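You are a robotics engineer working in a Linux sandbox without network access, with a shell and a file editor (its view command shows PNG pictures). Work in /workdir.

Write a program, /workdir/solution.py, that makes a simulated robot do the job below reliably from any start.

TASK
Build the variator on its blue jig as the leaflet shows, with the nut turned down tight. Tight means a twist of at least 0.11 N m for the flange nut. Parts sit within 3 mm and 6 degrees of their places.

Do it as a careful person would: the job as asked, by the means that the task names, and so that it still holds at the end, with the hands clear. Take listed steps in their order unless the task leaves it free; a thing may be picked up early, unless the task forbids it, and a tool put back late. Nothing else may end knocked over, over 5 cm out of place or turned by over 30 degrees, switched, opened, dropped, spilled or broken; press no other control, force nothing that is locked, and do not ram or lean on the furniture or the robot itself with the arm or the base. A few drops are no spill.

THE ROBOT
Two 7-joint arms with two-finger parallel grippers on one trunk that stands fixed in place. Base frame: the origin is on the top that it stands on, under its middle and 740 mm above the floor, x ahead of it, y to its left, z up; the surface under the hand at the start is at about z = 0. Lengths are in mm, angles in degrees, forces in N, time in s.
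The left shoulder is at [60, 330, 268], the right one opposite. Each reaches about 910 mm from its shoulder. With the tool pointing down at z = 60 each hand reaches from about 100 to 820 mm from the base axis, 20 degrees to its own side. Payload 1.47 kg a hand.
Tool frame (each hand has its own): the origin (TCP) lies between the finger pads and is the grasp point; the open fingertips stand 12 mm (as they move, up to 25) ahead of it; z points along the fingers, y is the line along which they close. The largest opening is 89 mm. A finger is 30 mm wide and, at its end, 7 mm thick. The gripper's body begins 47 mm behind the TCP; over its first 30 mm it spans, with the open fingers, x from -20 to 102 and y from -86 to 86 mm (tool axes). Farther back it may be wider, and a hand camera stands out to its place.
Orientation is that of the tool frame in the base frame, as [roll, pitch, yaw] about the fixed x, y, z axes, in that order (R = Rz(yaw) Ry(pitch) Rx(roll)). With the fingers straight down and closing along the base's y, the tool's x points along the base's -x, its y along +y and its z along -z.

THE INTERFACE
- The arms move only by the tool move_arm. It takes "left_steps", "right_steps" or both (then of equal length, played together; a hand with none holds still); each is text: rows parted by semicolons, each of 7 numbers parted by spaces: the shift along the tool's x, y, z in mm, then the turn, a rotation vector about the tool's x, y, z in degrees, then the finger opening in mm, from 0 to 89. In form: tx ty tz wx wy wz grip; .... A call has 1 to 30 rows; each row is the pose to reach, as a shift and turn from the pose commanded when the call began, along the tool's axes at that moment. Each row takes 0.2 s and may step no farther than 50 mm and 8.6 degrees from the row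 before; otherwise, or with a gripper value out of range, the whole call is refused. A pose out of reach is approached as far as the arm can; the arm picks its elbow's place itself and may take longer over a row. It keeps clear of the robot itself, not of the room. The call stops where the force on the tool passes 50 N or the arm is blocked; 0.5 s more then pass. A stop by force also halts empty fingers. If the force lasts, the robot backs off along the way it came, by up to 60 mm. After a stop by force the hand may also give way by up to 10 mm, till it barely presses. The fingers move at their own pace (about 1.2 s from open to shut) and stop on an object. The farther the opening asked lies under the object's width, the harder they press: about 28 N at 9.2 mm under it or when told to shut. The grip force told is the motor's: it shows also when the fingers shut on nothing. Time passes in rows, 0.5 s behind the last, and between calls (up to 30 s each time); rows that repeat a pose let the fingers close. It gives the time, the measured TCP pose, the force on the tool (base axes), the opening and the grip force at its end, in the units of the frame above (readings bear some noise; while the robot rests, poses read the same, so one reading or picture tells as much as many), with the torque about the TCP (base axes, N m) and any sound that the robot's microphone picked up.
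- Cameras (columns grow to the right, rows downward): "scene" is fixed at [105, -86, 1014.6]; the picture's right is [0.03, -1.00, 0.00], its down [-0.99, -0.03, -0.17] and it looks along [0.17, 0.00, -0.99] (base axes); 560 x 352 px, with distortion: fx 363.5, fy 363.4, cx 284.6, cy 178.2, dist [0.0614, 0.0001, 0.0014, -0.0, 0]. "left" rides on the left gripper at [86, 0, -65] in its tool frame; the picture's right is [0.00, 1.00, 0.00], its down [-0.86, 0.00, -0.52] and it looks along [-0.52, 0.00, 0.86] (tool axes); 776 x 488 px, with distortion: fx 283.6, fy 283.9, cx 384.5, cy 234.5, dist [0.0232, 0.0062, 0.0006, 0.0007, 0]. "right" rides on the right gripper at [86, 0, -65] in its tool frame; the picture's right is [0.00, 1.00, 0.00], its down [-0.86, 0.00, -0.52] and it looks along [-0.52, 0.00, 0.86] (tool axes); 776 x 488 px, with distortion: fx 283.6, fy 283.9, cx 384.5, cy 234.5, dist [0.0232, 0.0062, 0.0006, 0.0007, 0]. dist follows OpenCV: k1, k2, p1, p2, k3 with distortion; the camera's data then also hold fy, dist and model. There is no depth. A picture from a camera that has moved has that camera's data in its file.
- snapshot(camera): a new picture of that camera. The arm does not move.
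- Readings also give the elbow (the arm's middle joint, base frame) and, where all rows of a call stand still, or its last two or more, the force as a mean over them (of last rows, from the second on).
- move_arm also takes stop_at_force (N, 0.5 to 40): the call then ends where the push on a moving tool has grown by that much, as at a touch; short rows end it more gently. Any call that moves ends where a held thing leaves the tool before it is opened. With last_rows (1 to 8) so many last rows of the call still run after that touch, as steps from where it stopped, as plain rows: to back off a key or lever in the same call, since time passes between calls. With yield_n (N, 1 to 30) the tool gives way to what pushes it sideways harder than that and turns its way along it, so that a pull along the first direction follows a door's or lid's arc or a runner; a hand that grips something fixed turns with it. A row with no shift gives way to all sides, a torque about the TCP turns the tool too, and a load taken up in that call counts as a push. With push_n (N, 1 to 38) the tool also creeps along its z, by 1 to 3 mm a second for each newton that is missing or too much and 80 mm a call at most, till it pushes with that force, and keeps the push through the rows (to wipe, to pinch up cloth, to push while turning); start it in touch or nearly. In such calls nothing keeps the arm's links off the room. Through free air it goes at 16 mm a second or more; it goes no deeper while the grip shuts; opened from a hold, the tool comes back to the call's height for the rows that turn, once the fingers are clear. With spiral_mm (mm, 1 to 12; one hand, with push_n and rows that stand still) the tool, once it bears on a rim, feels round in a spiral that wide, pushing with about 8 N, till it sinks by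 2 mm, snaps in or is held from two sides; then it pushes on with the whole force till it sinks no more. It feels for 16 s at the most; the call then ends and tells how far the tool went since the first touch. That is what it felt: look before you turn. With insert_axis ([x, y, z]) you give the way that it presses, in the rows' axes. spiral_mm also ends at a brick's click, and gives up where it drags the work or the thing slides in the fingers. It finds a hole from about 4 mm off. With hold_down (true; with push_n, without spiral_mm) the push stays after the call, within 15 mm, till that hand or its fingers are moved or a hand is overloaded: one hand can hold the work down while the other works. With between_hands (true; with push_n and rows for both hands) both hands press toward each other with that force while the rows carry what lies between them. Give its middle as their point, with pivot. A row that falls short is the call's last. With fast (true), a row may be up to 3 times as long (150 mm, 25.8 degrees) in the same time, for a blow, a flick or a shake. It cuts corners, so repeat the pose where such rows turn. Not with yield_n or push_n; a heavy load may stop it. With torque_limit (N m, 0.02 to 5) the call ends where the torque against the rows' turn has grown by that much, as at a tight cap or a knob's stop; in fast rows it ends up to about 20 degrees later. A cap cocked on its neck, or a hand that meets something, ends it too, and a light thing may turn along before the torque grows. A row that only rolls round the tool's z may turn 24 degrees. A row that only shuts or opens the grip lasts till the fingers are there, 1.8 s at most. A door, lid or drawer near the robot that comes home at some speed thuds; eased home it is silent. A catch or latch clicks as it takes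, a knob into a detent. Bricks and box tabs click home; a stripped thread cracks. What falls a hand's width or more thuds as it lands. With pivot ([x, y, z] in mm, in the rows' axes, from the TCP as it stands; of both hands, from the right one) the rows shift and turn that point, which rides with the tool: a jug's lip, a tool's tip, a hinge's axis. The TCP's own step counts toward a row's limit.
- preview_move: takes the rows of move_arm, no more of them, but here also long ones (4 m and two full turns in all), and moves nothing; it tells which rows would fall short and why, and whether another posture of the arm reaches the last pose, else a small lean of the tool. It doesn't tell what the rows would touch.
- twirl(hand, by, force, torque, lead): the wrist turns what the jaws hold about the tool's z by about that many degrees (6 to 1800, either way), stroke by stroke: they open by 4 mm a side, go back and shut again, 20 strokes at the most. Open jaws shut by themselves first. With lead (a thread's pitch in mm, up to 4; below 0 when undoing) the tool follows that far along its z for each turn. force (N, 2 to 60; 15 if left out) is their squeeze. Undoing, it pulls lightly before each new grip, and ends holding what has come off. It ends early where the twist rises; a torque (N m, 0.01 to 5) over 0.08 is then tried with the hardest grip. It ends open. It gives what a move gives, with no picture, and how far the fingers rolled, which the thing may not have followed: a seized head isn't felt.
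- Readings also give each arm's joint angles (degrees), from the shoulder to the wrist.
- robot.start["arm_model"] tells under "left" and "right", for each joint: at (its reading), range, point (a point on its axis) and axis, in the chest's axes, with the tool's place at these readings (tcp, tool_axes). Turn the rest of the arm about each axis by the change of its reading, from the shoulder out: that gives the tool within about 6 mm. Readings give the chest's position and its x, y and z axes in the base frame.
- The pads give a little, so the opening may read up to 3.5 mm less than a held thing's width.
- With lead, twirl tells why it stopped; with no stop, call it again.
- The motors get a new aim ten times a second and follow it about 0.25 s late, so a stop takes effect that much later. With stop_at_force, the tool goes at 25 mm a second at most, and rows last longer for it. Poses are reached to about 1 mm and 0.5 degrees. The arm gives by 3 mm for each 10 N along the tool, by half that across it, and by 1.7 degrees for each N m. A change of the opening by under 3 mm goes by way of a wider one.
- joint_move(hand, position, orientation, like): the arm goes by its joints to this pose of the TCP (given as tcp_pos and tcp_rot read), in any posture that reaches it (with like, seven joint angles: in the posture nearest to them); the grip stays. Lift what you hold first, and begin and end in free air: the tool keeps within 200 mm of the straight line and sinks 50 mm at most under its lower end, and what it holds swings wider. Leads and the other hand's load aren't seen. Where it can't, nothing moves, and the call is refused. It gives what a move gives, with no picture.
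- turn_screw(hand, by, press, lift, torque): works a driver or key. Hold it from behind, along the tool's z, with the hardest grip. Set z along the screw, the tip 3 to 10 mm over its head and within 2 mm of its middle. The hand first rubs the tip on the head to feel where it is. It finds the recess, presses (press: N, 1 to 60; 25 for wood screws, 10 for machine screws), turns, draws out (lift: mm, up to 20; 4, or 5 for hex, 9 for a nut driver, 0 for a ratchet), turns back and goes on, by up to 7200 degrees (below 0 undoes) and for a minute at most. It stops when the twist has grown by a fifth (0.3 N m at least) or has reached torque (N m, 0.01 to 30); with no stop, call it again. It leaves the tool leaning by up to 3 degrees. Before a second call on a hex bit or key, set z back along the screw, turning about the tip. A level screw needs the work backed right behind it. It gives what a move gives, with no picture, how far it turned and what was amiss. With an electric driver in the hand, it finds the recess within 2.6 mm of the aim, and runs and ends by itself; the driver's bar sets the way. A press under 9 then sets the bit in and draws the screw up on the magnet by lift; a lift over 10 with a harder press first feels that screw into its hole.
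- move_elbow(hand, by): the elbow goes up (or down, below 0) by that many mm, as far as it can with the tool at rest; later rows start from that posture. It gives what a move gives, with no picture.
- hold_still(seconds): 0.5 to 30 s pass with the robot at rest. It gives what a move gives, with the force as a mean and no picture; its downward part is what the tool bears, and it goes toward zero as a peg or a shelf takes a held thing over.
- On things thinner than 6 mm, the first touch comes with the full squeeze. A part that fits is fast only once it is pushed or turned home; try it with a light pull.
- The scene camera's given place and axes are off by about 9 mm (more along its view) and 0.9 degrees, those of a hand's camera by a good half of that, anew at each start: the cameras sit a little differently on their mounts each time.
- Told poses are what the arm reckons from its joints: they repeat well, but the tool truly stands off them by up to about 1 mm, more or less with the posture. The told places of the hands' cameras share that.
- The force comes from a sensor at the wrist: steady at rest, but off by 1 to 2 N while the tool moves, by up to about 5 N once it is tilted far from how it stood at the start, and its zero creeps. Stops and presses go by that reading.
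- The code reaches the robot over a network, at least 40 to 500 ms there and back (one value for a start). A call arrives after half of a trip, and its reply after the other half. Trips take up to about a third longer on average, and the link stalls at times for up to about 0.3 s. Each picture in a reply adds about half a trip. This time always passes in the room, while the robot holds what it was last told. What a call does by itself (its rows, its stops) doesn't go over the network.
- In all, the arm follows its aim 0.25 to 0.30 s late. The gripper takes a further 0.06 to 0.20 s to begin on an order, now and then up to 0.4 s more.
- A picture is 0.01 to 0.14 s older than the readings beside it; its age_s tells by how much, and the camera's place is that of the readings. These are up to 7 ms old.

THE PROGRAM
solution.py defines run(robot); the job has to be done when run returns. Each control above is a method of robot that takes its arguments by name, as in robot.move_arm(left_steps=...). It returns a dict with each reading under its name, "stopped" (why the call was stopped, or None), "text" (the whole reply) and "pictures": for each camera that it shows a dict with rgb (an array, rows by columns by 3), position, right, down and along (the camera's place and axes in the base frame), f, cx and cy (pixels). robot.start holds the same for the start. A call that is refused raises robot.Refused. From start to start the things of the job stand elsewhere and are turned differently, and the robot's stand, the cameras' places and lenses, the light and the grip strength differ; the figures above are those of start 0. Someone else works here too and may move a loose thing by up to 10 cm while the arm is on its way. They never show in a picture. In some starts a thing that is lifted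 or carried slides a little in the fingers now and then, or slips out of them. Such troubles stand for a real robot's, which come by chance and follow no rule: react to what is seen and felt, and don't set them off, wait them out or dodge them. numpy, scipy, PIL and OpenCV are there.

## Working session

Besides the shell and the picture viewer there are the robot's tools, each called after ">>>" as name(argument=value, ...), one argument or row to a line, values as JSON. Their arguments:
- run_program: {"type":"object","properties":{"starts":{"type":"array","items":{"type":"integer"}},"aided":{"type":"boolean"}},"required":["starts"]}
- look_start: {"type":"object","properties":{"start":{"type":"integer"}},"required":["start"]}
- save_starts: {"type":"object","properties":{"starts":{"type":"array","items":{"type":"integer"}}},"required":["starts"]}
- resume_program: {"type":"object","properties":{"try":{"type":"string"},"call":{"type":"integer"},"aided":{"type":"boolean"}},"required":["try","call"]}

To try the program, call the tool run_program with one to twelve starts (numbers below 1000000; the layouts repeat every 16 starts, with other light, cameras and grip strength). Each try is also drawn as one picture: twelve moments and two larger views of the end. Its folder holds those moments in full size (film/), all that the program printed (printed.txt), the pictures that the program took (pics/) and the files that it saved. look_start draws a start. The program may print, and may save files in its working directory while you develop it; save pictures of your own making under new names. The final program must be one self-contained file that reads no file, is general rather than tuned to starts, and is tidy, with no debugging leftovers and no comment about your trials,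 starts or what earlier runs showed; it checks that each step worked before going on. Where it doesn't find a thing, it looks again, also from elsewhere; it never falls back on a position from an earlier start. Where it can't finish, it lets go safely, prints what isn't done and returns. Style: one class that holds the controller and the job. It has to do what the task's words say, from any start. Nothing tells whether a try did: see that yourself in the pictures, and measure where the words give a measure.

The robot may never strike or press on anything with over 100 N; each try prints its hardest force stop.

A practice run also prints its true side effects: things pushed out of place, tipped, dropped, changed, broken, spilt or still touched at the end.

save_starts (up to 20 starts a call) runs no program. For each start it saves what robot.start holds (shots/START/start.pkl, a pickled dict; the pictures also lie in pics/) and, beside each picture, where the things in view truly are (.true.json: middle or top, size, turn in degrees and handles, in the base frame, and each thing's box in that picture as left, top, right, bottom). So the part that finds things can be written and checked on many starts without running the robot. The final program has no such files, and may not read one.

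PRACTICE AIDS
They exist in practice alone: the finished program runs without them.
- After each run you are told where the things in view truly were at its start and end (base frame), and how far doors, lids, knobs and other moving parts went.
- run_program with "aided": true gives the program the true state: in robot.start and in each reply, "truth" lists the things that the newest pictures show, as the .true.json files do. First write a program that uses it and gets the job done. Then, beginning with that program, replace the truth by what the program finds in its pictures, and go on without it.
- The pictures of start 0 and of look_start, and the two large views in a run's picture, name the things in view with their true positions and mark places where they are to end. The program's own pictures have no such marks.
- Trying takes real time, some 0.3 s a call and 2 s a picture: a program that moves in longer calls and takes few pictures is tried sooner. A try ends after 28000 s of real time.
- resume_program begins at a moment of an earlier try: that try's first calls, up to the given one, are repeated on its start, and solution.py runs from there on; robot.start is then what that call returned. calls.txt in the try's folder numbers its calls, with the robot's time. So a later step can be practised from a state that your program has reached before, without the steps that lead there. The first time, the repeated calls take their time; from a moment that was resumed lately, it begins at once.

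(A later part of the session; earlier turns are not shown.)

```bash
cd /workdir/dev; sed -n 1,330p p7_builder.py
```

```text
# ---------------------------------------------------------------- the controller and the job

PARKING = {"left": (np.array([330.0, 400, 330]), downward(180)), "right": (np.array([400.0, -340, 380]), downward(180))}
LOOKOUTS = {"right": ((330, -390, 90), (430, -220, 180), (330, -150, 90), (170, -170, -10)),  # x, y, heading
            "left": ((330, 220, -90), (430, 100, 180), (330, 20, -90), (170, 120, 10))}
CAMERA = np.array([86.0, 0, -65])


class Builder:
    def __init__(self, robot):
        self.robot, self.reading = robot, robot.start
        self.arms = {hand: make_arm(robot.start, hand) for hand in HANDS}
        self.aim = {hand: self.tool(hand) for hand in HANDS}
        self.opening = {hand: 89.0 for hand in HANDS}
        self.mounts = {}
        self.parked = set()
        self.room = Record(wall=-495.0, leaflet=(485.0, -1000.0, 1000.0), battens=[])
        self.loose, self.fitted, self.held = [], [], None
        self.failed, self.phantoms, self.spots = [], [], []
        self.rest = {hand: solve(arm, PARKING[hand], seed_postures(arm, PARKING[hand])[:1])[0][0]
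                     for hand, arm in self.arms.items()}

    # ------------------------------------------------------------ readings

    def tool(self, hand):
        axes = Rotation.from_euler("xyz", self.reading[hand + "_tcp_rot"], degrees=True).as_matrix()
        return np.array(self.reading[hand + "_tcp_pos"], float), axes

    def joints(self, hand):
        return np.array(self.reading[hand + "_joint angles"], float)

    def width(self, hand):
        return self.reading[hand + "_grip_width"]

    def look(self, hand):
        picture = self.robot.snapshot(camera=hand)["pictures"][hand]
        view = make_view(picture, hand, self.tool(hand), self.width(hand))
        view.camera = remounted(view, self.mounts.get(hand, np.zeros(6)))
        return view

    def known(self, but=None):
        return [thing for thing in self.fitted + self.room.battens + self.loose if thing is not but]

    def last_fitted(self, kind):
        return [thing for thing in self.fitted if thing.kind == kind][-1]

    # ------------------------------------------------------------ clearance

    def room_gap(self, spheres):
        """How far spheres stay from the wall with its window, the leaflet and the camera post."""
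        points = spheres[..., :3]
        x, y, z = np.moveaxis(points, -1, 0)
        front, right, left = self.room.leaflet
        leaflet = np.maximum.reduce([(front - x) * 0.866 + z * 0.5, right - y, y - left, z - 270])
        gaps = [y - self.room.wall - np.clip(z - 60, 0, 20), leaflet - 3,
                block_gap(points, block((0, 0), 115, 55)), block_gap(points, block((-30, 0), 1200, 25))]
        return (np.minimum.reduce(gaps) - spheres[..., 3]).min(-1)

    def things_gap(self, spheres, but=None):
        bodies = [body for thing in self.known(but) for body in blocks_of(thing.kind, thing.pose)]
        return np.min([(block_gap(spheres[..., :3], body) - spheres[..., 3]).min(-1) for body in bodies], 0)

    def arm_gap(self, hand, postures, opening, floor, posture):
        """For each posture, how far the arm stays from the room, a level floor and the other arm in its posture."""
        arm, other = self.arms[hand], HANDS[hand == "right"]
        tcp, axes, _, _ = forward(arm, postures)
        own = hand_spheres(opening)
        if self.held and self.held.hand == hand:
            outline = place_points(self.held.hold, np.vstack([SHAPES[self.held.kind].edges[::8, :3], np.zeros(3)]))
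            own = np.vstack([own, np.c_[outline, np.zeros(len(outline))]])
        own = np.dstack([own[:, :3] @ axes.transpose(0, 2, 1) + tcp[:, None], np.tile(own[:, 3], (len(tcp), 1))])
        spheres = np.hstack([link_spheres(arm, postures), own])
        tcp, axes, _, _ = forward(self.arms[other], posture[None])
        idle = np.vstack([link_spheres(self.arms[other], posture[None])[0], placed_spheres((tcp[0], axes[0]), 89)])
        large, idle = spheres[:, spheres[0, :, 3] > 10], idle[idle[:, 3] > 10]
        between = length(large[:, :, None, :3] - idle[:, :3]) - large[:, :, None, 3] - idle[:, 3]
        columns = [block_gap(spheres[:, 7:, :3], block(a.points[0], 320, 50)) - spheres[:, 7:, 3]
                   for a in self.arms.values()]
        return np.minimum.reduce([self.room_gap(spheres), between.min((1, 2)) - 5, np.min(columns, (0, 2)),
                                  (spheres[..., 2] - spheres[..., 3]).min(1) - floor])

    def postures(self, hand, poses, opening):
        """The postures for the first pose from which the others are in clear reach: (cost, posture), best first."""
        arm = self.arms[hand]
        first, valid = solve(arm, poses[0], seed_postures(arm, poses[0]))
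        first = first[valid][np.unique(np.round(first[valid] / 5), axis=0, return_index=True)[1]]
        costs, postures = 0.15 * abs(first[:, 2]), first
        for pose in poses:
            if len(first):
                reached, valid = solve(arm, pose, postures)
                gaps = self.arm_gap(hand, reached, opening, -100, self.rest[HANDS[hand == "right"]])
                valid &= (gaps > 0) & (abs(reached - postures).max(1) < 50)
                slack = np.minimum(reached - arm.limits[0], arm.limits[1] - reached)
                costs = costs + (np.maximum(0, 25 - gaps) + 0.3 * np.maximum(0, 25 - slack).sum(1)) / len(poses)
                first, postures, costs = first[valid], reached[valid], costs[valid]
        costs = costs + 0.04 * abs(first[:, 6]) + 0.03 * abs(first[:, 4])
        return sorted(zip(costs, first), key=lambda option: option[0])

    def route(self, hand, goal):
        """Postures that lead clear of everything to the goal, or None."""
        now, limits = self.joints(hand), self.arms[hand].limits

        def gap(postures):
            return self.arm_gap(hand, postures, self.width(hand), CARRY_HEIGHT - 10, self.joints(HANDS[hand == "right"]))

        def is_free(a, b):
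            return gap(np.linspace(a, b, 5 + int(abs(a - b).max() / 6))).min() >= least

        least = min(0, gap(np.array([now, goal])).min() - 2)
        if is_free(now, goal):
            return [goal]
        random = np.random.default_rng(0)
        scatter = random.normal(size=(400, 7)) * random.random((400, 1)) * [30, 25, 40, 25, 15, 15, 10]
        stops = np.clip(now + random.random((400, 7)) * (goal - now) + scatter, limits[0] + 5, limits[1] - 5)
        for stop in sorted(stops[gap(stops) >= least], key=lambda stop: length(stop - now) + length(stop - goal)):
            if is_free(now, stop) and is_free(stop, goal):
                return [stop, goal]
        return None

    # ------------------------------------------------------------ motion

    def travel(self, hand, pose, onward=()):
        """Goes through free air to a pose, in a posture that also reaches the onward poses."""
        now = self.joints(hand)
        options = self.postures(hand, [pose, *onward], self.opening[hand])
        for _, goal in sorted(options, key=lambda option: option[0] + 0.03 * abs(option[1] - now).sum())[:5]:
            stops = self.route(hand, goal)
            try:
                for stop in stops or ():
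                    tcp, axes, _, _ = forward(self.arms[hand], stop[None])
                    self.aim[hand] = pose if stop is goal else (tcp[0], axes[0])
                    self.parked.discard(hand)
                    self.reading = self.robot.joint_move(
                        hand=hand, position=self.aim[hand][0].tolist(), like=stop.tolist(),
                        orientation=Rotation.from_matrix(self.aim[hand][1]).as_euler("xyz", degrees=True).tolist())
                    self.note("jm", hand, stop, self.joints(hand), self.reading["stopped"])  # DEV
            except self.robot.Refused as refusal:
                self.note("REFUSED", hand, stop, refusal)  # DEV
                self.aim[hand] = self.tool(hand)
                continue
            if stops and length(self.tool(hand)[0] - pose[0]) < 3:
                return True
            self.aim[hand] = self.tool(hand)
        self.note("NO WAY", hand, pose[0], len(options))  # DEV
        return False

    def move(self, hand, pose=None, opening=None, step=30, **options):
        """Moves the tool in a straight line and tells whether it got there."""
        start, pose = self.aim[hand], pose or self.aim[hand]
        self.opening[hand] = float(np.clip(self.opening[hand] if opening is None else opening, 0, 89))
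        shift, axes = compose(invert(start), pose)
        change = np.r_[shift, turn_vector(axes)]
        count = int(np.clip(np.ceil(max(length(shift) / step, length(change[3:]) / 8)), 1, 30))
        rows = [" ".join(f"{value:.3f}" for value in [*change * (k + 1) / count, self.opening[hand]]) for k in range(count)]
        self.reading = self.robot.move_arm(**{hand + "_steps": "; ".join(rows)}, **options)
        stopped, tool = self.reading["stopped"], self.tool(hand)
        if stopped and "stop_at_force" in options:
            way = pose[0] - start[0]
            share = np.clip((tool[0] - start[0]) @ way / (way @ way + 1e-9), 0, 1)
            pose = start[0] + share * way, start[1] @ turn(share * change[3:])
        self.aim[hand] = tool if "push_n" in options or length(tool[0] - pose[0]) > 3 else pose
        self.note("mv", hand, pose[0], tool[0] - pose[0], np.array(self.reading[hand + "_wrist_force"]), self.width(hand), stopped)  # DEV
        return not stopped and length(tool[0] - pose[0]) < 3

    def park(self, hand):
        if hand not in self.parked and self.travel(hand, PARKING[hand]):
            self.parked.add(hand)
        return hand in self.parked

    # ------------------------------------------------------------ looking about

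    def look_about(self, hand):
        self.park(HANDS[hand == "right"])
        views = []
        for x, y, heading in LOOKOUTS[hand]:
            axes = downward(heading, -15)
            if self.travel(hand, (np.array([x, y, 300]) - axes @ CAMERA, axes)):
                views.append(self.look(hand))
        return views

    def calibrate(self, hand, views):
        """Finds the jig and, from three more pictures of it, how the hand's camera sits."""
        for plate in blue_plates(views):
            own = [view for view in views if view.hand == hand]
            reach = bearing(plate[0] - self.arms[hand].points[0])
            for angle in (60, 180, 300):
                if self.travel(hand, (at_height(plate[0], 135), downward(reach + angle))):
                    views.append(self.look(hand))
                    own.append(views[-1])
            found = fit_mount(own, plate)
            if found:
                self.mounts[hand] = found[0]
                self.fitted = [Record(kind="jig", pose=found[1])]
                for view in own:
                    view.camera = remounted(view, found[0])
                return
        raise RuntimeError("the jig is not found")

    def survey(self):
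        if not self.park("left"):
            self.park("right")
        views = []
        for hand in HANDS:
            views += self.look_about(hand)
            self.calibrate(hand, views)
        self.room = read_room(views, self.room)
        for kind in ("pulley", "ramp", "washer", "roller", "spacer", "bush", "nut", "guide"):
            self.loose += find_parts(views, self.room, kind, STEPS.count(kind), self.known())

    def look_down_at(self, spot):
        """Two pictures of a spot, from above and from the side."""
        views = []
        for hand in sorted(HANDS, key=lambda hand: hand in self.parked):
            reach = bearing(spot - self.arms[hand].points[0])
            self.park(HANDS[hand == "right"])
            for angle, back in ((180, 20), (90, 90), (270, 90), (180, 120), (0, 90)):
                axes = downward(reach + angle, -15)
                eye = at_height(spot, 240) + axes[:, 0] * back
                if len(views) < 2 and self.travel(hand, (eye - axes @ CAMERA, axes)):
                    views.append(self.look(hand))
            if len(views) == 2:
                break
        return views

    def seek(self, kind, near=None, views=()):
        """Looks for a part that is not where it was: in the given views, round a spot, then all over the table."""
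        def found(views, area):
            known = self.known() + [Record(kind=kind, pose=pose) for other, pose in self.phantoms if other == kind]
            parts = (find_parts(views, self.room, kind, 1, known, area)
                     or find_parts(views, self.room, kind, 1, known, area, tumbled=True))
            self.note("SEEK", kind, len(views), *[x for p in parts for x in (middle(kind, p.pose), p.pose[1][:, 2], p.merit)])  # DEV
            self.loose += parts
            return bool(parts)

        if near is not None and ((views and found(views, (near, 120))) or found(self.look_down_at(near), (near, 200))):
            return True
        return found([view for hand in HANDS for view in self.look_about(hand)], None)

    # ------------------------------------------------------------ planning

    def plan(self, parts, goals):
        """The best part, hand and grip with which one of the goals for that grip can be reached, or None."""
        options = []
        for part in parts:
            for grip in grips(part.kind, part.pose):
                grip.goals = goals(grip)
                if not grip.goals:
                    continue
                spheres = placed_spheres(grip.tool, opening_for(grip))
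                gap = min(self.things_gap(spheres, part), self.room_gap(spheres))
                for hand in HANDS:
                    if gap > 0.3 and not any(other == hand and is_alike(tool, grip.tool) for other, tool in self.failed):
                        far = max(0, apart(grip.tool[0], self.arms[hand].points[0]) - 450) / 25
                        cost = grip.cost + 3 * max(0, 8 - gap) + far + 4 * (hand in self.parked)
                        options.append((cost + grip.goals[0].cost, hand, grip, part))
        best, feasible = None, 0
        for cost, hand, grip, part in sorted(options, key=lambda option: option[0]):
            if best and (cost > best.cost or feasible > 12):
                break
            taking = self.postures(hand, [hovering(grip.tool), grip.tool], opening_for(grip))
            putting = self.reachable(hand, grip, grip.goals) if taking else []
            if putting:
                feasible += 1
                cost += taking[0][0] + putting[0][0] - grip.goals[0].cost
                if not best or cost < best.cost:
                    best = Record(cost=cost, hand=hand, grip=grip, part=part)
        if best:  # DEV
            self.note("PLAN", best.part.kind, goals.__name__, best.hand, best.cost, best.grip.tool[0], bearing(-best.grip.tool[1][:, 0]), np.degrees(np.arcsin(-best.grip.tool[1][2, 0])))  # DEV
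        return best

    def reachable(self, hand, grip, goals, enough=3):
        """The first few goals that the hand reaches with a part in this grip: (cost, goal), best first."""
        found = []
        for goal in goals[:16]:
            if len(found) < enough and (goal.base or self.things_gap(placed_spheres(goal.tool, opening_for(grip))) > 8):
                postures = self.postures(hand, [hovering(goal.tool, 0, grip), goal.tool], opening_for(grip))
                found += [(goal.cost + cost, goal) for cost, _ in postures[:1]]
        return sorted(found, key=lambda option: option[0])

    def free_seats(self, kind):
        base, places = seats(kind)
        base, taken = self.last_fitted(base), [middle(kind, thing.pose) for thing in self.fitted if thing.kind == kind]
        return base, [place for place in places
                      if all(apart(centre, middle(kind, compose(base.pose, place))) > 12 for centre in taken)]

    def seat_goals(self, grip):
        """The tool poses that bring a part in this grip to a free seat."""
        if not grip.direct:
            return []
        base, places = self.free_seats(grip.kind)
        goals = []
        for place in places:
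            tool = compose(raised(compose(base.pose, place), RELEASE.get(grip.kind, 0)), invert(grip.hold))
            goals.append(Record(tool=tool, base=base, place=place, cost=abs(wrap(bearing(tool[1][:, 0]))) / 60))
        return sorted(goals, key=lambda goal: goal.cost)

    def free_spots(self):
        """Some places on bare wood, in easy reach and well away from everything."""
        points = map_points(0, 10).reshape(-1, 3)
        jig = self.fitted[0].pose[0]
        points = points[(apart(points, jig) > 130) & (apart(points, jig) < 260) & (points[:, 0] > 200)]
        bodies = [body for thing in self.known() for body in blocks_of(thing.kind, thing.pose)]
        room = np.min([side_gap(points, body) for body in bodies] + [map_value(self.room.bare, points)], 0)
        worth = np.minimum(room, 70) - apart(points, at_height((320, jig[1] / 2), 0)) / 10
        spots = []
        for point in points[np.argsort(-worth)]:
            if len(spots) < 3 and all(apart(point, spot) > 70 for spot in spots):
                spots.append(point)
        return spots

    def table_goals(self, grip):
        """The tool poses that set a part in this grip down on a free spot, the right way up if it can be turned so."""
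        stances = []
        for lean in (0, 10, -15, 20, -25, 30, -30, -45, -60, -70):
            tool = np.zeros(3), downward(0, lean)
            pose = compose(tool, grip.hold)
            low = min(underside(grip.kind, pose), fingertips(tool, grip.width)[:, 2].min() - 1)
            drop, tilt = underside(grip.kind, pose) - low, tilt_of(grip.kind, pose[1])
            if drop < 7 and tilt < (22 if grip.kind == "roller" else 8):
                stances.append((2 * drop + tilt / 2 + abs(lean) / 10, at_height(-middle(grip.kind, pose), -low), tool[1]))
        if not stances:
            return []
        cost, offset, axes = min(stances, key=lambda stance: stance[0])
        return [Record(tool=(spot + spin(heading) @ offset, spin(heading) @ axes), base=None, cost=cost + rank + k)
                for k, heading in enumerate((180, 225, 135, 270, 90)) for rank, spot in enumerate(self.spots)]

    # ------------------------------------------------------------ taking and setting down

    def hover(self, hand, tool, grip=None):
        """Goes to where the camera looks down on a pose that the tool is to reach next."""
```

```bash
cd /workdir/dev; sed -n 330,620p p7_builder.py; cat dev_tail.py mk.sh; cat t13.py
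```

```text
        """Goes to where the camera looks down on a pose that the tool is to reach next."""
        self.park(HANDS[hand == "right"])
        onward = [hovering(tool, 0, grip), tool]
        leads = (60, 30, 0) if abs(tool[1][2, 2]) > 0.95 else (0,)
        return any(self.travel(hand, hovering(tool, ahead, grip), onward) for ahead in leads)

    def sight(self, views, part, span):
        """Measures a loose part anew and tells whether it is there."""
        kind, others = part.kind, neighbours(self.known(part), part.pose[0])
        turns = SHAPES[kind].period > 0 or abs(part.pose[1][2, 2]) < 0.9
        poses = [raised(centred(kind, middle(kind, part.pose), spin(angle) @ part.pose[1]), z)
                 for angle in ((0, -10, 10) if turns else (0,)) for z in ((0, -6, 6) if kind == "roller" else (0,))]
        _, pose = search(views, kind, poses, span, others)
        pose = refine(views, kind, pose, [1, 1, 1.5 * (len(views) > 1), 0, 0, 3 * turns], others)
        merit = score(views, kind, pose, others=others)[0]
        self.note("sight", kind, middle(kind, pose), bearing(pose[1][:, 0]), merit, show=(views[-1], [(kind, pose)], others))  # DEV
        if merit < 0.42:
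            return False
        part.pose = pose
        return True

    def follow(self, plan):
        """Lets the planned grip follow the part's newly measured pose."""
        old, kind = plan.grip, plan.part.kind
        plan.grip = min((grip for grip in grips(kind, plan.part.pose) if grip.direct == old.direct), default=old,
                        key=lambda grip: length(turn_vector(grip.tool[1].T @ old.tool[1]))
                        + length(middle(kind, grip.hold) - middle(kind, old.hold)))

    def approach(self, plan):
        """Brings the open fingers round a part, looking twice on the way."""
        hand, part, views = plan.hand, plan.part, []
        self.move(hand, opening=opening_for(plan.grip))
        if not self.hover(hand, plan.grip.tool):
            self.failed.append((hand, plan.grip.tool))
            return False
        for span in (7, 2):
            views.append(self.look(hand))
            if not self.sight(views, part, span):
                self.move(hand, hovering(self.aim[hand]))
                self.loose = [other for other in self.loose if other is not part]
                self.phantoms.append((part.kind, part.pose))
                self.seek(part.kind, part.pose[0], views[-1:])
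                return False
            self.follow(plan)
            tool = plan.grip.tool
            clear = blocks_of(part.kind, part.pose)[0].top - fingertips(tool, 17)[:, 2].min()
            self.move(hand, (at_height(tool[0], self.aim[hand][0][2]), tool[1]))
            if len(views) == 1:
                self.move(hand, raised(tool, clear + 28), stop_at_force=6)
        self.move(hand, tool, stop_at_force=4)
        if length(self.tool(hand)[0] - tool[0]) > 2.2:
            self.note("BLOCKED", self.tool(hand)[0] - tool[0])  # DEV
            self.failed.append((hand, tool))
            self.move(hand, hovering(self.aim[hand]))
            return False
        return True

    def take(self, plan):
        hand, part = plan.hand, plan.part
        if not self.approach(plan):
            return False
        grip = plan.grip
        self.move(hand, opening=grip.width - 12)
        tool = self.tool(hand)
        centre = place_points(invert(tool), middle(part.kind, part.pose)) * [1, 0, 1]
        self.held = Record(kind=part.kind, hand=hand, width=grip.width, direct=grip.direct,
                           hold=centred(part.kind, centre, grip.hold[1]))
        if not self.is_holding():
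            self.note("MISSED", self.width(hand))  # DEV
            self.failed.append((hand, grip.tool))
            self.let_go()
            return False
        self.loose = [other for other in self.loose if other is not part]
        self.move(hand, hovering(self.aim[hand], 0, self.held), step=15)
        return True

    def is_holding(self):
        return abs(self.width(self.held.hand) - self.held.width) < 3

    def let_go(self, by=8):
        hand, width = self.held.hand, self.held.width
        self.held = None
        self.move(hand, opening=max(width, self.width(hand)) + by)
        self.move(hand, raised(self.aim[hand], 16), step=8)
        self.move(hand, hovering(self.aim[hand]))

    def recover(self):
        """Finds the part that has left the fingers."""
        kind, near = self.held.kind, self.tool(self.held.hand)[0]
        self.note("LOST", kind, near, self.width(self.held.hand))  # DEV
        self.let_go()
        self.phantoms = []
        self.seek(kind, near)

    def carry(self, goals):
        """Brings the held part over the best of the goals for its grip; gives that goal, or None."""
        hand = self.held.hand
        for _, goal in self.reachable(hand, self.held, goals(self.held), 6):
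            if not self.is_holding():
                return None
            if self.hover(hand, goal.tool, self.held):
                return goal if self.is_holding() else None
        return None

    def set_down(self):
        """Sets the held part on a free spot of the table."""
        hand, kind = self.held.hand, self.held.kind
        self.spots = self.free_spots()
        goal = self.carry(self.table_goals)
        if goal:
            self.move(hand, hovering(goal.tool, 0, self.held))
            self.move(hand, raised(goal.tool, 12))
            self.move(hand, raised(goal.tool, -2), stop_at_force=3)
        if not self.is_holding():
            return self.recover()
        if not goal:
            raise RuntimeError(f"there is no place to set the {kind} down")
        pose = compose(self.tool(hand), self.held.hold)
        self.let_go()
        self.loose.append(Record(kind=kind, pose=at_rest(kind, pose)))

    def shift(self, parts):
        """Moves one of the parts to a free spot; tells whether there was a way to try."""
        self.spots = self.free_spots()
        plan = self.plan(parts, self.table_goals)
        if plan and self.take(plan):
            self.set_down()
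        return plan is not None

    # ------------------------------------------------------------ fitting

    def measure_hold(self, view):
        """Finds how the held part now sits between the fingers."""
        held, axes = self.held, view.tool[1]
        centre, pose = place_points(view.tool, middle(held.kind, held.hold)), compose(view.tool, held.hold)
        across = unit(np.cross(axes[:, 1], centre - view.camera[0]))
        steps = np.array([(a, b) for a in np.arange(-6, 6.1, 0.4) for b in (-0.8, -0.4, 0, 0.4, 0.8)])
        shifts = steps @ [across, axes[:, 1]]
        shift = shifts[np.argmax(score([view], held.kind, pose, shifts) - 0.01 * abs(steps[:, 0]))]
        slid = length(shift) > 1.5
        pose = refine([view], held.kind, (pose[0] + shift, pose[1]), [1.5, 0.4, 1.5 if slid else 0.3, 0, 3 * slid, 1],
                      frame=axes, reaches=(2, 1.5))
        merit = score([view], held.kind, pose)[0]
        self.note("hold", middle(held.kind, compose(invert(view.tool), pose)) - middle(held.kind, held.hold), turn_vector(axes.T @ pose[1] @ held.hold[1].T), merit, show=(view, [(held.kind, pose)], ()))  # DEV
        held.hold = compose(invert(view.tool), pose)
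        return merit > 0.3

    def measure_fitted(self, view, part):
        others = [(thing.kind, thing.pose) for thing in self.fitted if thing is not part]
        if self.held:
            others.append((self.held.kind, compose(view.tool, self.held.hold)))
        _, pose = search([view], part.kind, [(part.pose[0], spin(angle) @ part.pose[1]) for angle in (0, -4, 4)], 2.5, others)
        before = part.pose  # DEV
        part.pose = refine([view], part.kind, pose, [1, 1, 0.5, 0, 0, 2], others)
        self.note("base", part.kind, part.pose[0], part.pose[0] - before[0], bearing(part.pose[1][:, 0]), score([view], part.kind, part.pose, others=others)[0], show=(view, [(part.kind, part.pose)], others))  # DEV

    def line_up(self, goal):
        """Measures the held part and its seat in one picture; gives the tool's pose at the seat, or None."""
        held, view = self.held, self.look(self.held.hand)
        if not self.measure_hold(view):
            return None
        self.measure_fitted(view, goal.base)
        seat = compose(goal.base.pose, goal.place)
        if held.kind == "guide":
            ramp = self.last_fitted("ramp")
            self.measure_fitted(view, ramp)
            notch = min((compose(ramp.pose, place)[0] for place in seats("guide")[1]), key=lambda p: apart(p, seat[0]))
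            self.note("notch", (notch - seat[0]) @ seat[1])  # DEV
            seat = seat[0] + seat[1][:, 1] * ((notch - seat[0]) @ seat[1][:, 1]) / 2, seat[1]
        hold = held.hold
        if held.kind == "roller":
            hold = ROLLER_HOLD[0] + LEFT * middle("roller", hold)[1], ROLLER_HOLD[1]
        return compose(raised(seat, RELEASE.get(held.kind, 0)), invert(hold))

    def press_in(self, tool):
        """Lowers the held part to its seat, feeling for the way if it lands on an edge; tells whether it got there."""
        hand, kind = self.held.hand, self.held.kind
        on_shaft = kind not in ("roller", "guide")
        beyond, allowed = {"roller": (0, 1.5), "nut": (4, 1.5), "guide": (2.5, 4)}.get(kind, (3, 4))
        self.move(hand, hovering(tool, 0, self.held))
        for x, y in [(0, 0)] + ([] if on_shaft else [(0, 0.6), (0, -0.6), (-0.7, 0), (0.7, 0), (0, 1.2), (0, -1.2)]):
            aim = tool[0] + tool[1] @ [x, y, 0], tool[1]
            if x or y:
                self.move(hand, (at_height(aim[0], self.tool(hand)[0][2] + 3), aim[1]))
            self.move(hand, raised(aim, -beyond), stop_at_force=8 if on_shaft else 5)
            short = self.tool(hand)[0][2] - tool[0][2]
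            self.note("short", kind, x, y, short)  # DEV
            if short < allowed or not self.is_holding():
                break
        if on_shaft and short >= allowed and self.is_holding():
            self.move(hand, push_n=8, spiral_mm=3, insert_axis=(tool[1].T @ -UP).tolist())
            short = self.tool(hand)[0][2] - tool[0][2]
            self.note("SPIRAL", kind, short, self.reading["stopped"])  # DEV
        return short < allowed and self.is_holding()

    def tighten(self, hand, seat):
        """Turns the nut down until the twist reaches the asked torque twice running."""
        firm = 0
        for _ in range(8):
            self.reading = self.robot.twirl(hand=hand, by=1800, lead=1.25, torque=0.22)
            self.aim[hand] = self.tool(hand)
            self.note("twirl", self.tool(hand)[0], self.reading["fingers rolled"], self.reading["stopped"])  # DEV
            firm = firm + 1 if "torque" in (self.reading["stopped"] or "") else 0
            if firm == 2:
                return True
        return False

    def is_seated(self, hand, kind, seat):
        """Looks whether a part sits on its seat, and notes it as fitted if so."""
        self.move(hand, hovering(self.aim[hand], 50 * (kind != "roller")), opening=70)
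        view, others = self.look(hand), [(thing.kind, thing.pose) for thing in self.fitted]
        angles = range(0, 60, 10) if kind == "nut" else (0, -4, 4) if SHAPES[kind].period else (0,)
        merit, pose = search([view], kind, [centred(kind, middle(kind, seat), spin(a) @ seat[1]) for a in angles], 2, others)
        self.note("seated", kind, middle(kind, pose), middle(kind, pose) - middle(kind, seat), bearing(pose[1][:, 0]), merit, show=(view, [(kind, pose)], others))  # DEV
        if merit > 0.35 and apart(middle(kind, pose), middle(kind, seat)) < 3:
            self.fitted.append(Record(kind=kind, pose=pose))
            return True
        return False

    def insert(self):
        """Brings the held part to a seat and tells whether it sits there."""
        hand, kind = self.held.hand, self.held.kind
        for _ in range(3):
            goal = self.carry(self.seat_goals)
            tool = goal and self.line_up(goal)
            if not tool:
                break
            if self.press_in(tool):
                seat = compose(goal.base.pose, goal.place)
                if kind == "nut" and not self.tighten(hand, seat):
                    raise RuntimeError("the nut does not get tight")
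                self.let_go(3 if kind == "roller" else 6)
                if self.is_seated(hand, kind, seat):
                    return True
                self.note("NOT SEATED", kind)  # DEV
                self.seek(kind, seat[0])
                return False
            self.note("JAM", kind)  # DEV
            self.move(hand, hovering(self.aim[hand], 0, self.held), step=10)
        self.set_down() if self.is_holding() else self.recover()
        return False

    def in_the_way(self, kind):
        """The loose parts that lie where the pulley will be, or on a part of this kind."""
        jig, wanted = self.fitted[0].pose[0], [part for part in self.loose if part.kind == kind]
        early = STEPS.index(kind) <= STEPS.index("pulley")
        return [part for part in self.loose if part.kind != kind and (
            (early and part.kind != "pulley" and apart(middle(part.kind, part.pose), jig) < 62 + SHAPES[part.kind].radius)
            or any(side_gap(middle(part.kind, part.pose), blocks_of(kind, other.pose)[0]) < 2 for other in wanted))]

    def fit(self, kind):
        self.failed, self.phantoms = [], []
        for _ in range(14):
            parts, blocking = [part for part in self.loose if part.kind == kind], self.in_the_way(kind)
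            if not parts:
                if not self.seek(kind):
                    raise RuntimeError(f"no {kind} is found")
            elif not (blocking and self.shift(blocking)):
                plan = self.plan(parts, self.seat_goals)
                if plan:
                    if self.take(plan) and self.insert():
                        return
                elif not self.shift(parts):
                    near = [other for other in self.loose if other.kind != kind
                            and any(apart(other.pose[0], part.pose[0]) < 80 for part in parts)]
                    if not self.shift(near):
                        raise RuntimeError(f"the {kind} is out of reach")
        raise RuntimeError(f"the {kind} does not go in")

    def build(self):
        if not self.fitted:
            self.survey()
        for kind in STEPS[len(self.fitted) - 1:]:
            self.checkpoint()  # DEV
            self.fit(kind)
        self.checkpoint()  # DEV
        for hand in HANDS:
            self.park(hand)


def run(robot):
    Builder(robot).build()


# ================= development layer
import pickle, os, traceback, time
np.set_printoptions(suppress=True, precision=2, linewidth=220)
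RESUME = None
STOP_AFTER = 99
class Counter:
    def __init__(s, robot, n=0): s.r, s.n, s.start, s.Refused = robot, n, robot.start, robot.Refused
    def __getattr__(s, name):
        f = getattr(s.r, name)
        def g(**k):
            r = f(**k); s.last = r; s.n += 1
            return r
        return g
def _fmt(a):
    if isinstance(a, (float, np.floating)): return '%.2f' % a
    if isinstance(a, np.ndarray): return '[' + ' '.join(('%.2f' if len(a) < 7 else '%.0f') % x for x in a.ravel()) + ']'
    return str(a).replace('\n', ' | ')
def _crop(view, items, others, n=360):
    kind, pose = items[0]; c = middle(kind, pose); half = max(24, SHAPES[kind].radius * 1.35)
    u0, v0 = project(view, c); s = n / 2 / (half * view.focal[0] / max(30, (c - view.camera[0]) @ view.camera[1][:, 2]))
    im = cv2.warpAffine(view.rgb, np.array([[s, 0, n / 2 - s * u0], [0, s, n / 2 - s * v0]]), (n, n), flags=cv2.INTER_CUBIC)
    im = (np.clip(im / np.percentile(view.rgb, 99.7), 0, 1) ** 0.7 * 255).astype(np.uint8).copy()
    for kind, pose in items:
        for u, v in project(view, place_points(pose, visible_edges(view, kind, pose, others)[0])).reshape(-1, 2):
            cv2.circle(im, (int((s * (u - u0) + n / 2) * 16), int((s * (v - v0) + n / 2) * 16)), 14, (255, 0, 0), -1, cv2.LINE_AA, 4)
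    return im
def note(self, *a, show=None):
    line = '%d %.0fs ' % (self.robot.n, self.reading['t']) + ' '.join(_fmt(x) for x in a)
    with open('log.txt', 'a') as f: f.write(line + '\n')
    if a[0].isupper() and a[0] != 'PLAN': print(line[:160])
    if show:
        im = _crop(*show); cv2.putText(im, '%d %s' % (show[0].n, a[0]), (4, 16), 0, 0.55, (0, 255, 0), 1, cv2.LINE_AA)
        os.makedirs('crops', exist_ok=True); self.shown = getattr(self, 'shown', 0) + 1
        cv2.imwrite('c_%04d_%03d_%s.jpg' % (self.robot.n, self.shown, a[0].replace(' ', '_')), im[:, :, ::-1])
def checkpoint(self):
    state = {k: v for k, v in self.__dict__.items() if k not in ('robot', 'reading')}
    if 'bare' in self.room.__dict__: self.room.bare = self.room.bare.astype(np.float16)
    pickle.dump(state, open('state_%d.pk' % self.robot.n, 'wb'))
    self.note('checkpoint', len(self.fitted) - 1)
    if len(self.fitted) - 1 >= STOP_AFTER: raise SystemExit
_look = Builder.look
def look(self, hand):
    view = _look(self, hand); view.n = self.robot.n; r = self.robot.last
    pickle.dump(dict(picture={k: (cv2.imencode('.png', v)[1] if k == 'rgb' else v) for k, v in r['pictures'][hand].items()}, hand=hand, tool=view.tool, opening=view.opening, camera=view.camera,
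                     truth=r.get('truth'), fitted=self.fitted, loose=self.loose, held=self.held), open('v_%04d.pk' % view.n, 'wb'))
    return view
Builder.note, Builder.checkpoint, Builder.look = note, checkpoint, look
def run(robot):
    b = Builder(Counter(robot)) if not RESUME else Builder.__new__(Builder)
    if RESUME:
        b.__dict__.update(pickle.load(open('/workdir/runs/%s/state_%d.pk' % RESUME, 'rb'))); b.robot = Counter(robot, RESUME[1]); b.reading = robot.start
    try: EXPERIMENT(b) if 'EXPERIMENT' in globals() else b.build()
    except SystemExit: pass
    except Exception: print(traceback.format_exc()[-700:])
    print('fitted', len(b.fitted) - 1, 't', b.reading['t'], 'calls', b.robot.n)
#!/bin/bash
# usage: mk.sh [run call] ; env STOP=n EXP=file
cd /workdir/dev; cat p[1-9]_*.py dev_tail.py > ../solution.py
[ -n "$1" ] && echo "RESUME = ('$1', $2)" >> ../solution.py
[ -n "$STOP" ] && echo "STOP_AFTER = $STOP" >> ../solution.py
[ -n "$EXP" ] && cat $EXP >> ../solution.py
python -m py_compile ../solution.py && rm -rf ../__pycache__
# offline planning check on the saved surveys
from t7 import *
import sys,lib
M=pickle.load(open('mounts.pk','rb'))
Builder.note=lambda s,*a,**k:None
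for s in range(int(sys.argv[1]),16,2):
    f='census%d.pk'%s
    if not os.path.exists(f):
        V=survey(s); r=read_room(V,Record(leaflet=(485,-1000,1000))); known=[Record(kind='jig',pose=M[s,'right'][1])]+r.battens; L=[]
        for kind in ("pulley", "ramp", "washer", "roller", "spacer", "bush", "nut", "guide"): L+=find_parts(V,r,kind,STEPS.count(kind),known+L)
        pickle.dump((r,known[0],L),open(f,'wb'))
    r,jig,L=pickle.load(open(f,'rb'))
    b=Builder(Record(start=pickle.load(open(f'/workdir/shots/{s}/start.pkl','rb')))); b.room,b.fitted,b.loose=r,[jig],L
    out='%d way %s spots %s'%(s,[p.kind for p in b.in_the_way('spacer')],np.array(b.free_spots())[:,:2].round().tolist()); t0=time.time()
    for kind in dict.fromkeys(STEPS):
        for p in [p for p in b.loose if p.kind==kind]:
            t=time.time(); pl=b.plan([p],b.seat_goals); how='direct'
            if not pl: b.spots=b.free_spots(); pl=b.plan([p],b.table_goals); how='STAGE'
            if not pl: out+='\n    NONE %s %s %.0fs'%(kind,middle(kind,p.pose).round(),time.time()-t)
            elif how!='direct' or pl.cost>28: out+='\n    %s %s %s %s cost %.0f head %.0f lean %.0f %.0fs'%(how,kind,middle(kind,p.pose).round(),pl.hand,pl.cost,bearing(-pl.grip.tool[1][:,0]),np.degrees(np.arcsin(-pl.grip.tool[1][2,0])),time.time()-t)
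        base,pl=seats(kind); b.loose=[p for p in b.loose if p.kind!=kind]; b.fitted.append(Record(kind=kind,pose=compose(b.last_fitted(base).pose,pl[0])))
    print(out,'total %.0fs'%(time.time()-t0),flush=True)
```

```bash
cd /workdir/dev; ./mk.sh; ls ../runs | tail -8
```

```text
008_start14
008_start15
008_start8
008_start9
009_start0
010_start0
011_start0
012_start0
```

>>> run_program(
  starts=[0,2,8,10],
  aided=true,
)

```text
start 0: the program ran to its end; ended at 754 s after 330 calls; force stops 0; side effects: none; picture: runs/013_start0/film.png
truly, at the start (base frame, mm): spacer ring middle [501.0, -219.0, 3.0], turned -85.0 degrees; pulley bush middle [158.0, -43.0, 20.0], turned 163.0 degrees; pulley half middle [321.0, 7.0, 17.0], turned 178.0 degrees; ramp plate middle [396.0, 153.0, 11.0], turned 160.0 degrees; roller weight middle [235.0, -252.0, 9.0], turned 58.0 degrees; roller weight middle [236.0, -14.0, 9.0], turned 68.0 degrees; roller weight middle [202.0, -73.0, 9.0], turned -58.0 degrees; roller weight middle [469.0, -47.0, 9.0], turned -96.0 degrees; roller weight middle [450.0, -108.0, 9.0], turned -166.0 degrees; roller weight middle [305.0, -236.0, 9.0], turned -65.0 degrees; slide guide middle [360.0, -447.0, 9.0], turned -143.0 degrees; slide guide middle [423.0, -216.0, 9.0], turned 149.0 degrees; thick washer middle [393.0, -153.0, 2.0], turned 68.0 degrees; flange nut middle [424.0, 25.0, 7.0], turned -86.0 degrees; variator leaflet middle [640.0, -179.0, 133.0], turned -91.0 degrees; grooved batten middle [340.0, -380.0, 7.0], turned -90.0 degrees
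truly, at the end (base frame, mm): pulley half middle [301.0, -145.0, 38.0], turned 146.0 degrees; ramp plate middle [300.0, -145.0, 54.0], turned 146.0 degrees; slide guide middle [263.0, -142.0, 49.0], turned 176.0 degrees; slide guide middle [321.0, -114.0, 49.0], turned 55.0 degrees; slide guide middle [317.0, -179.0, 49.0], turned -64.0 degrees; thick washer middle [300.0, -144.0, 67.0], turned 81.0 degrees; flange nut middle [300.0, -145.0, 75.0], turned -102.0 degrees; reed valve middle [420.0, 375.0, 31.0], turned -90.0 degrees; head washer middle [350.0, 374.0, 15.0], turned -90.0 degrees; head washer middle [310.0, 374.0, 15.0], turned -90.0 degrees; sleeve nut middle [350.0, 328.0, 18.0], turned -39.0 degrees; sleeve nut middle [310.0, 328.0, 18.0], turned -56.0 degrees; head washer middle [270.0, 374.0, 15.0], turned -90.0 degrees; short spark plug middle [420.0, 295.0, 45.0], turned -90.0 degrees; sleeve nut middle [270.0, 328.0, 18.0], turned -73.0 degrees; head washer middle [230.0, 374.0, 15.0], turned -90.0 degrees
226 426s REFUSED left [82 13 0 119 -0 48 146] it found no way there; nothing moved
226 426s REFUSED left [63 14 20 119 -7 48 151] it found no way there; nothing moved
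226 426s REFUSED left [101 14 -20 119 7 48 141] it found no way there; nothing moved
226 426s REFUSED left [44 17 40 119 -15 49 156] it found no way there; nothing moved
226 426s NO WAY left [128.11 -165.95 120.50] 4
fitted 15 t 753.7 calls 326

start 2: the program ran to its end; ended at 568 s after 329 calls; force stops 0; side effects: none; picture: runs/013_start2/film.png
truly, at the start (base frame, mm): spacer ring middle [163.0, 148.0, 3.0], turned 108.0 degrees; pulley bush middle [411.0, -86.0, 20.0], turned -126.0 degrees; pulley half middle [278.0, 126.0, 17.0], turned -92.0 degrees; ramp plate middle [320.0, 258.0, 11.0], turned -140.0 degrees; roller weight middle [339.0, 4.0, 17.0], turned -27.0 degrees; roller weight middle [470.0, -220.0, 9.0], turned -55.0 degrees; roller weight middle [333.0, -198.0, 9.0], turned -4.0 degrees; roller weight middle [322.0, -372.0, 9.0], turned 65.0 degrees; roller weight middle [261.0, -161.0, 9.0], turned -10.0 degrees; roller weight middle [488.0, -305.0, 9.0], turned 36.0 degrees; slide guide middle [482.0, -94.0, 9.0], turned 138.0 degrees; slide guide middle [369.0, -227.0, 9.0], turned 22.0 degrees; slide guide middle [380.0, 39.0, 9.0], turned -163.0 degrees; thick washer middle [415.0, -202.0, 2.0], turned -92.0 degrees; flange nut middle [175.0, -146.0, 7.0], turned 1.0 degrees; grooved batten middle [340.0, -280.0, 7.0], turned -90.0 degrees
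truly, at the end (base frame, mm): pulley half middle [300.0, -45.0, 39.0], turned -89.0 degrees; ramp plate middle [300.0, -45.0, 54.0], turned -88.0 degrees; slide guide middle [482.0, -94.0, 9.0], turned 138.0 degrees; slide guide middle [318.0, -12.0, 49.0], turned 61.0 degrees; slide guide middle [320.0, -77.0, 49.0], turned -59.0 degrees; thick washer middle [415.0, -202.0, 2.0], turned -92.0 degrees; flange nut middle [175.0, -146.0, 7.0], turned 1.0 degrees; variator leaflet middle [626.0, -58.0, 133.0], turned -90.0 degrees; grooved batten middle [340.0, -280.0, 7.0], turned -90.0 degrees; short spark plug middle [420.0, 395.0, 45.0], turned -90.0 degrees; sleeve nut middle [350.0, 428.0, 18.0], turned -39.0 degrees; sleeve nut middle [310.0, 428.0, 18.0], turned -56.0 degrees; plug cap middle [320.0, 355.0, 18.0], turned -90.0 degrees; sleeve nut middle [270.0, 428.0, 18.0], turned -73.0 degrees; reed valve middle [420.0, 475.0, 31.0], turned -90.0 degrees; head washer middle [350.0, 474.0, 15.0], turned -90.0 degrees
59 133s MISSED 21.60
63 139s NO WAY right [104.48 162.34 120.50] 0
66 143s SEEK spacer 1 [74.06 173.44 3.00] [0.00 0.00 1.00] 0.78
211 377s REFUSED right [41 -5 0 140 28 58 -128] it found no way there; nothing moved
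211 377s REFUSED right [21 -5 20 140 30 58 -130] it found no way there; nothing moved
323 560s SEEK guide 1
327 567s SEEK guide 2 [345.10 -98.64 14.00] [-0.13 -0.99 0.00] 0.61
Traceback (most recent call last):
  File "solution.py", line 1464, in run
    try: EXPERIMENT(b) if 'EXPERIMENT' in globals() else b.build()
                                                         ~~~~~~~^^
  File "solution.py", line 1403, in build
    self.fit(kind)
    ~~~~~~~~^^^^^^
  File "solution.py", line 1395, in fit
    raise RuntimeError(f"the {kind} is out of reach")
RuntimeError: the guide is out of reach

fitted 12 t 567.1 calls 327

start 8: the program ran to its end; ended at 711 s after 365 calls; force stops 0; side effects: none; picture: runs/013_start8/film.png
truly, at the start (base frame, mm): spacer ring middle [411.0, -20.0, 3.0], turned 15.0 degrees; pulley bush middle [428.0, -79.0, 20.0], turned 23.0 degrees; pulley half middle [106.0, 99.0, 17.0], turned 83.0 degrees; ramp plate middle [407.0, 104.0, 11.0], turned 24.0 degrees; roller weight middle [44.0, -152.0, 9.0], turned 92.0 degrees; roller weight middle [439.0, -200.0, 9.0], turned -18.0 degrees; roller weight middle [61.0, -94.0, 9.0], turned -126.0 degrees; roller weight middle [482.0, -100.0, 9.0], turned -132.0 degrees; roller weight middle [208.0, -403.0, 9.0], turned -13.0 degrees; roller weight middle [409.0, -346.0, 9.0], turned -29.0 degrees; slide guide middle [296.0, -157.0, 9.0], turned 126.0 degrees; slide guide middle [474.0, -66.0, 9.0], turned -80.0 degrees; slide guide middle [333.0, -193.0, 9.0], turned -175.0 degrees; thick washer middle [174.0, -45.0, 2.0], turned 173.0 degrees; flange nut middle [503.0, -221.0, 7.0], turned 111.0 degrees; variator leaflet middle [646.0, -39.0, 133.0], turned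 -90.0 degrees
truly, at the end (base frame, mm): pulley bush middle [300.0, -45.0, 42.0], turned 20.0 degrees; pulley half middle [300.0, -45.0, 38.0], turned 19.0 degrees; ramp plate middle [299.0, -44.0, 54.0], turned 19.0 degrees; slide guide middle [324.0, -17.0, 49.0], turned 48.0 degrees; slide guide middle [311.0, -80.0, 49.0], turned -71.0 degrees; slide guide middle [263.0, -37.0, 49.0], turned 170.0 degrees; thick washer middle [300.0, -45.0, 67.0], turned 133.0 degrees; flange nut middle [300.0, -45.0, 75.0], turned -174.0 degrees; short spark plug middle [420.0, 395.0, 45.0], turned -90.0 degrees; sleeve nut middle [350.0, 428.0, 18.0], turned -39.0 degrees; plug cap middle [320.0, 355.0, 18.0], turned -90.0 degrees; sleeve nut middle [310.0, 428.0, 18.0], turned -56.0 degrees; sleeve nut middle [270.0, 428.0, 18.0], turned -73.0 degrees; head washer middle [350.0, 474.0, 15.0], turned -90.0 degrees; head washer middle [310.0, 474.0, 15.0], turned -90.0 degrees; inlet stub middle [250.0, 355.0, 15.0], turned -90.0 degrees
71 147s NO WAY right [97.00 39.72 120.50] 0
71 147s NO WAY right [100.99 69.45 120.50] 0
157 265s REFUSED right [41 -5 0 141 29 57 -126] it found no way there; nothing moved
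157 265s REFUSED right [21 -6 20 140 31 57 -128] it found no way there; nothing moved
176 295s REFUSED right [55 2 0 130 -12 71 158] it found no way there; nothing moved
176 295s REFUSED right [75 2 -20 130 -11 71 158] it found no way there; nothing moved
176 295s REFUSED right [94 3 -40 130 -10 70 157] it found no way there; nothing moved
176 295s REFUSED right [35 3 20 130 -13 71 159] it found no way there; nothing moved
176 295s REFUSED right [119 5 -65 130 -8 70 154] it found no way there; nothing moved
176 295s NO WAY right [296.70 -70.35 133.43] 6
187 312s NO WAY left [84.17 -59.05 123.51] 0
187 312s NO WAY left [67.51 -84.00 123.51] 0
187 312s REFUSED left [57 15 40 119 -18 65 -17] it found no way there; nothing moved
187 312s REFUSED left [35 25 65 118 -31 69 -7] it found no way there; nothing moved
187 312s NO WAY left [50.84 -108.94 123.51] 2
195 324s BLOCKED [0.85 -0.42 2.52]
206 341s REFUSED left [54 8 12 117 -16 93 -2] it found no way there; nothing moved
fitted 15 t 710.5 calls 355

start 10: the program ran to its end; ended at 796 s after 339 calls; force stops 0; side effects: none; picture: runs/013_start10/film.png
truly, at the start (base frame, mm): spacer ring middle [320.0, 98.0, 3.0], turned -31.0 degrees; pulley bush middle [192.0, 17.0, 20.0], turned 37.0 degrees; pulley half middle [228.0, 203.0, 17.0], turned -179.0 degrees; ramp plate middle [401.0, 290.0, 11.0], turned 69.0 degrees; roller weight middle [381.0, -76.0, 9.0], turned -4.0 degrees; roller weight middle [195.0, -41.0, 9.0], turned -48.0 degrees; roller weight middle [256.0, 90.0, 9.0], turned 22.0 degrees; roller weight middle [333.0, -386.0, 9.0], turned 119.0 degrees; roller weight middle [259.0, -205.0, 9.0], turned -105.0 degrees; roller weight middle [396.0, -171.0, 9.0], turned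 166.0 degrees; slide guide middle [502.0, 28.0, 9.0], turned -177.0 degrees; slide guide middle [417.0, 53.0, 9.0], turned 72.0 degrees; slide guide middle [413.0, -394.0, 9.0], turned 122.0 degrees; thick washer middle [339.0, -153.0, 2.0], turned 113.0 degrees; flange nut middle [501.0, -101.0, 7.0], turned -140.0 degrees; grooved batten middle [340.0, -280.0, 7.0], turned -90.0 degrees
truly, at the end (base frame, mm): pulley half middle [300.0, -45.0, 38.0], turned 148.0 degrees; ramp plate middle [300.0, -44.0, 54.0], turned 29.0 degrees; slide guide middle [262.0, -44.0, 49.0], turned 178.0 degrees; slide guide middle [317.0, -77.0, 49.0], turned -61.0 degrees; slide guide middle [319.0, -12.0, 49.0], turned 59.0 degrees; thick washer middle [300.0, -44.0, 67.0], turned 112.0 degrees; flange nut middle [300.0, -45.0, 75.0], turned 136.0 degrees; short spark plug middle [420.0, 395.0, 45.0], turned -90.0 degrees; sleeve nut middle [350.0, 428.0, 18.0], turned -39.0 degrees; sleeve nut middle [310.0, 428.0, 18.0], turned -56.0 degrees; plug cap middle [320.0, 355.0, 18.0], turned -90.0 degrees; sleeve nut middle [270.0, 428.0, 18.0], turned -73.0 degrees; reed valve middle [420.0, 475.0, 31.0], turned -90.0 degrees; head washer middle [350.0, 474.0, 15.0], turned -90.0 degrees; head washer middle [310.0, 474.0, 15.0], turned -90.0 degrees; inlet stub middle [250.0, 355.0, 15.0], turned -90.0 degrees
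47 134s SPIRAL spacer -1.90 stopped in row 1 (left hand): it sank and bears again, or is held from two sides; the commanded pose is now the measured one
79 185s SEEK pulley 1 [281.98 192.33 16.50] [0.00 0.00 1.00] 0.78
187 375s REFUSED right [42 -5 0 140 28 58 -128] it found no way there; nothing moved
187 375s REFUSED right [21 -5 20 139 30 58 -130] it found no way there; nothing moved
fitted 15 t 796.0 calls 337
```

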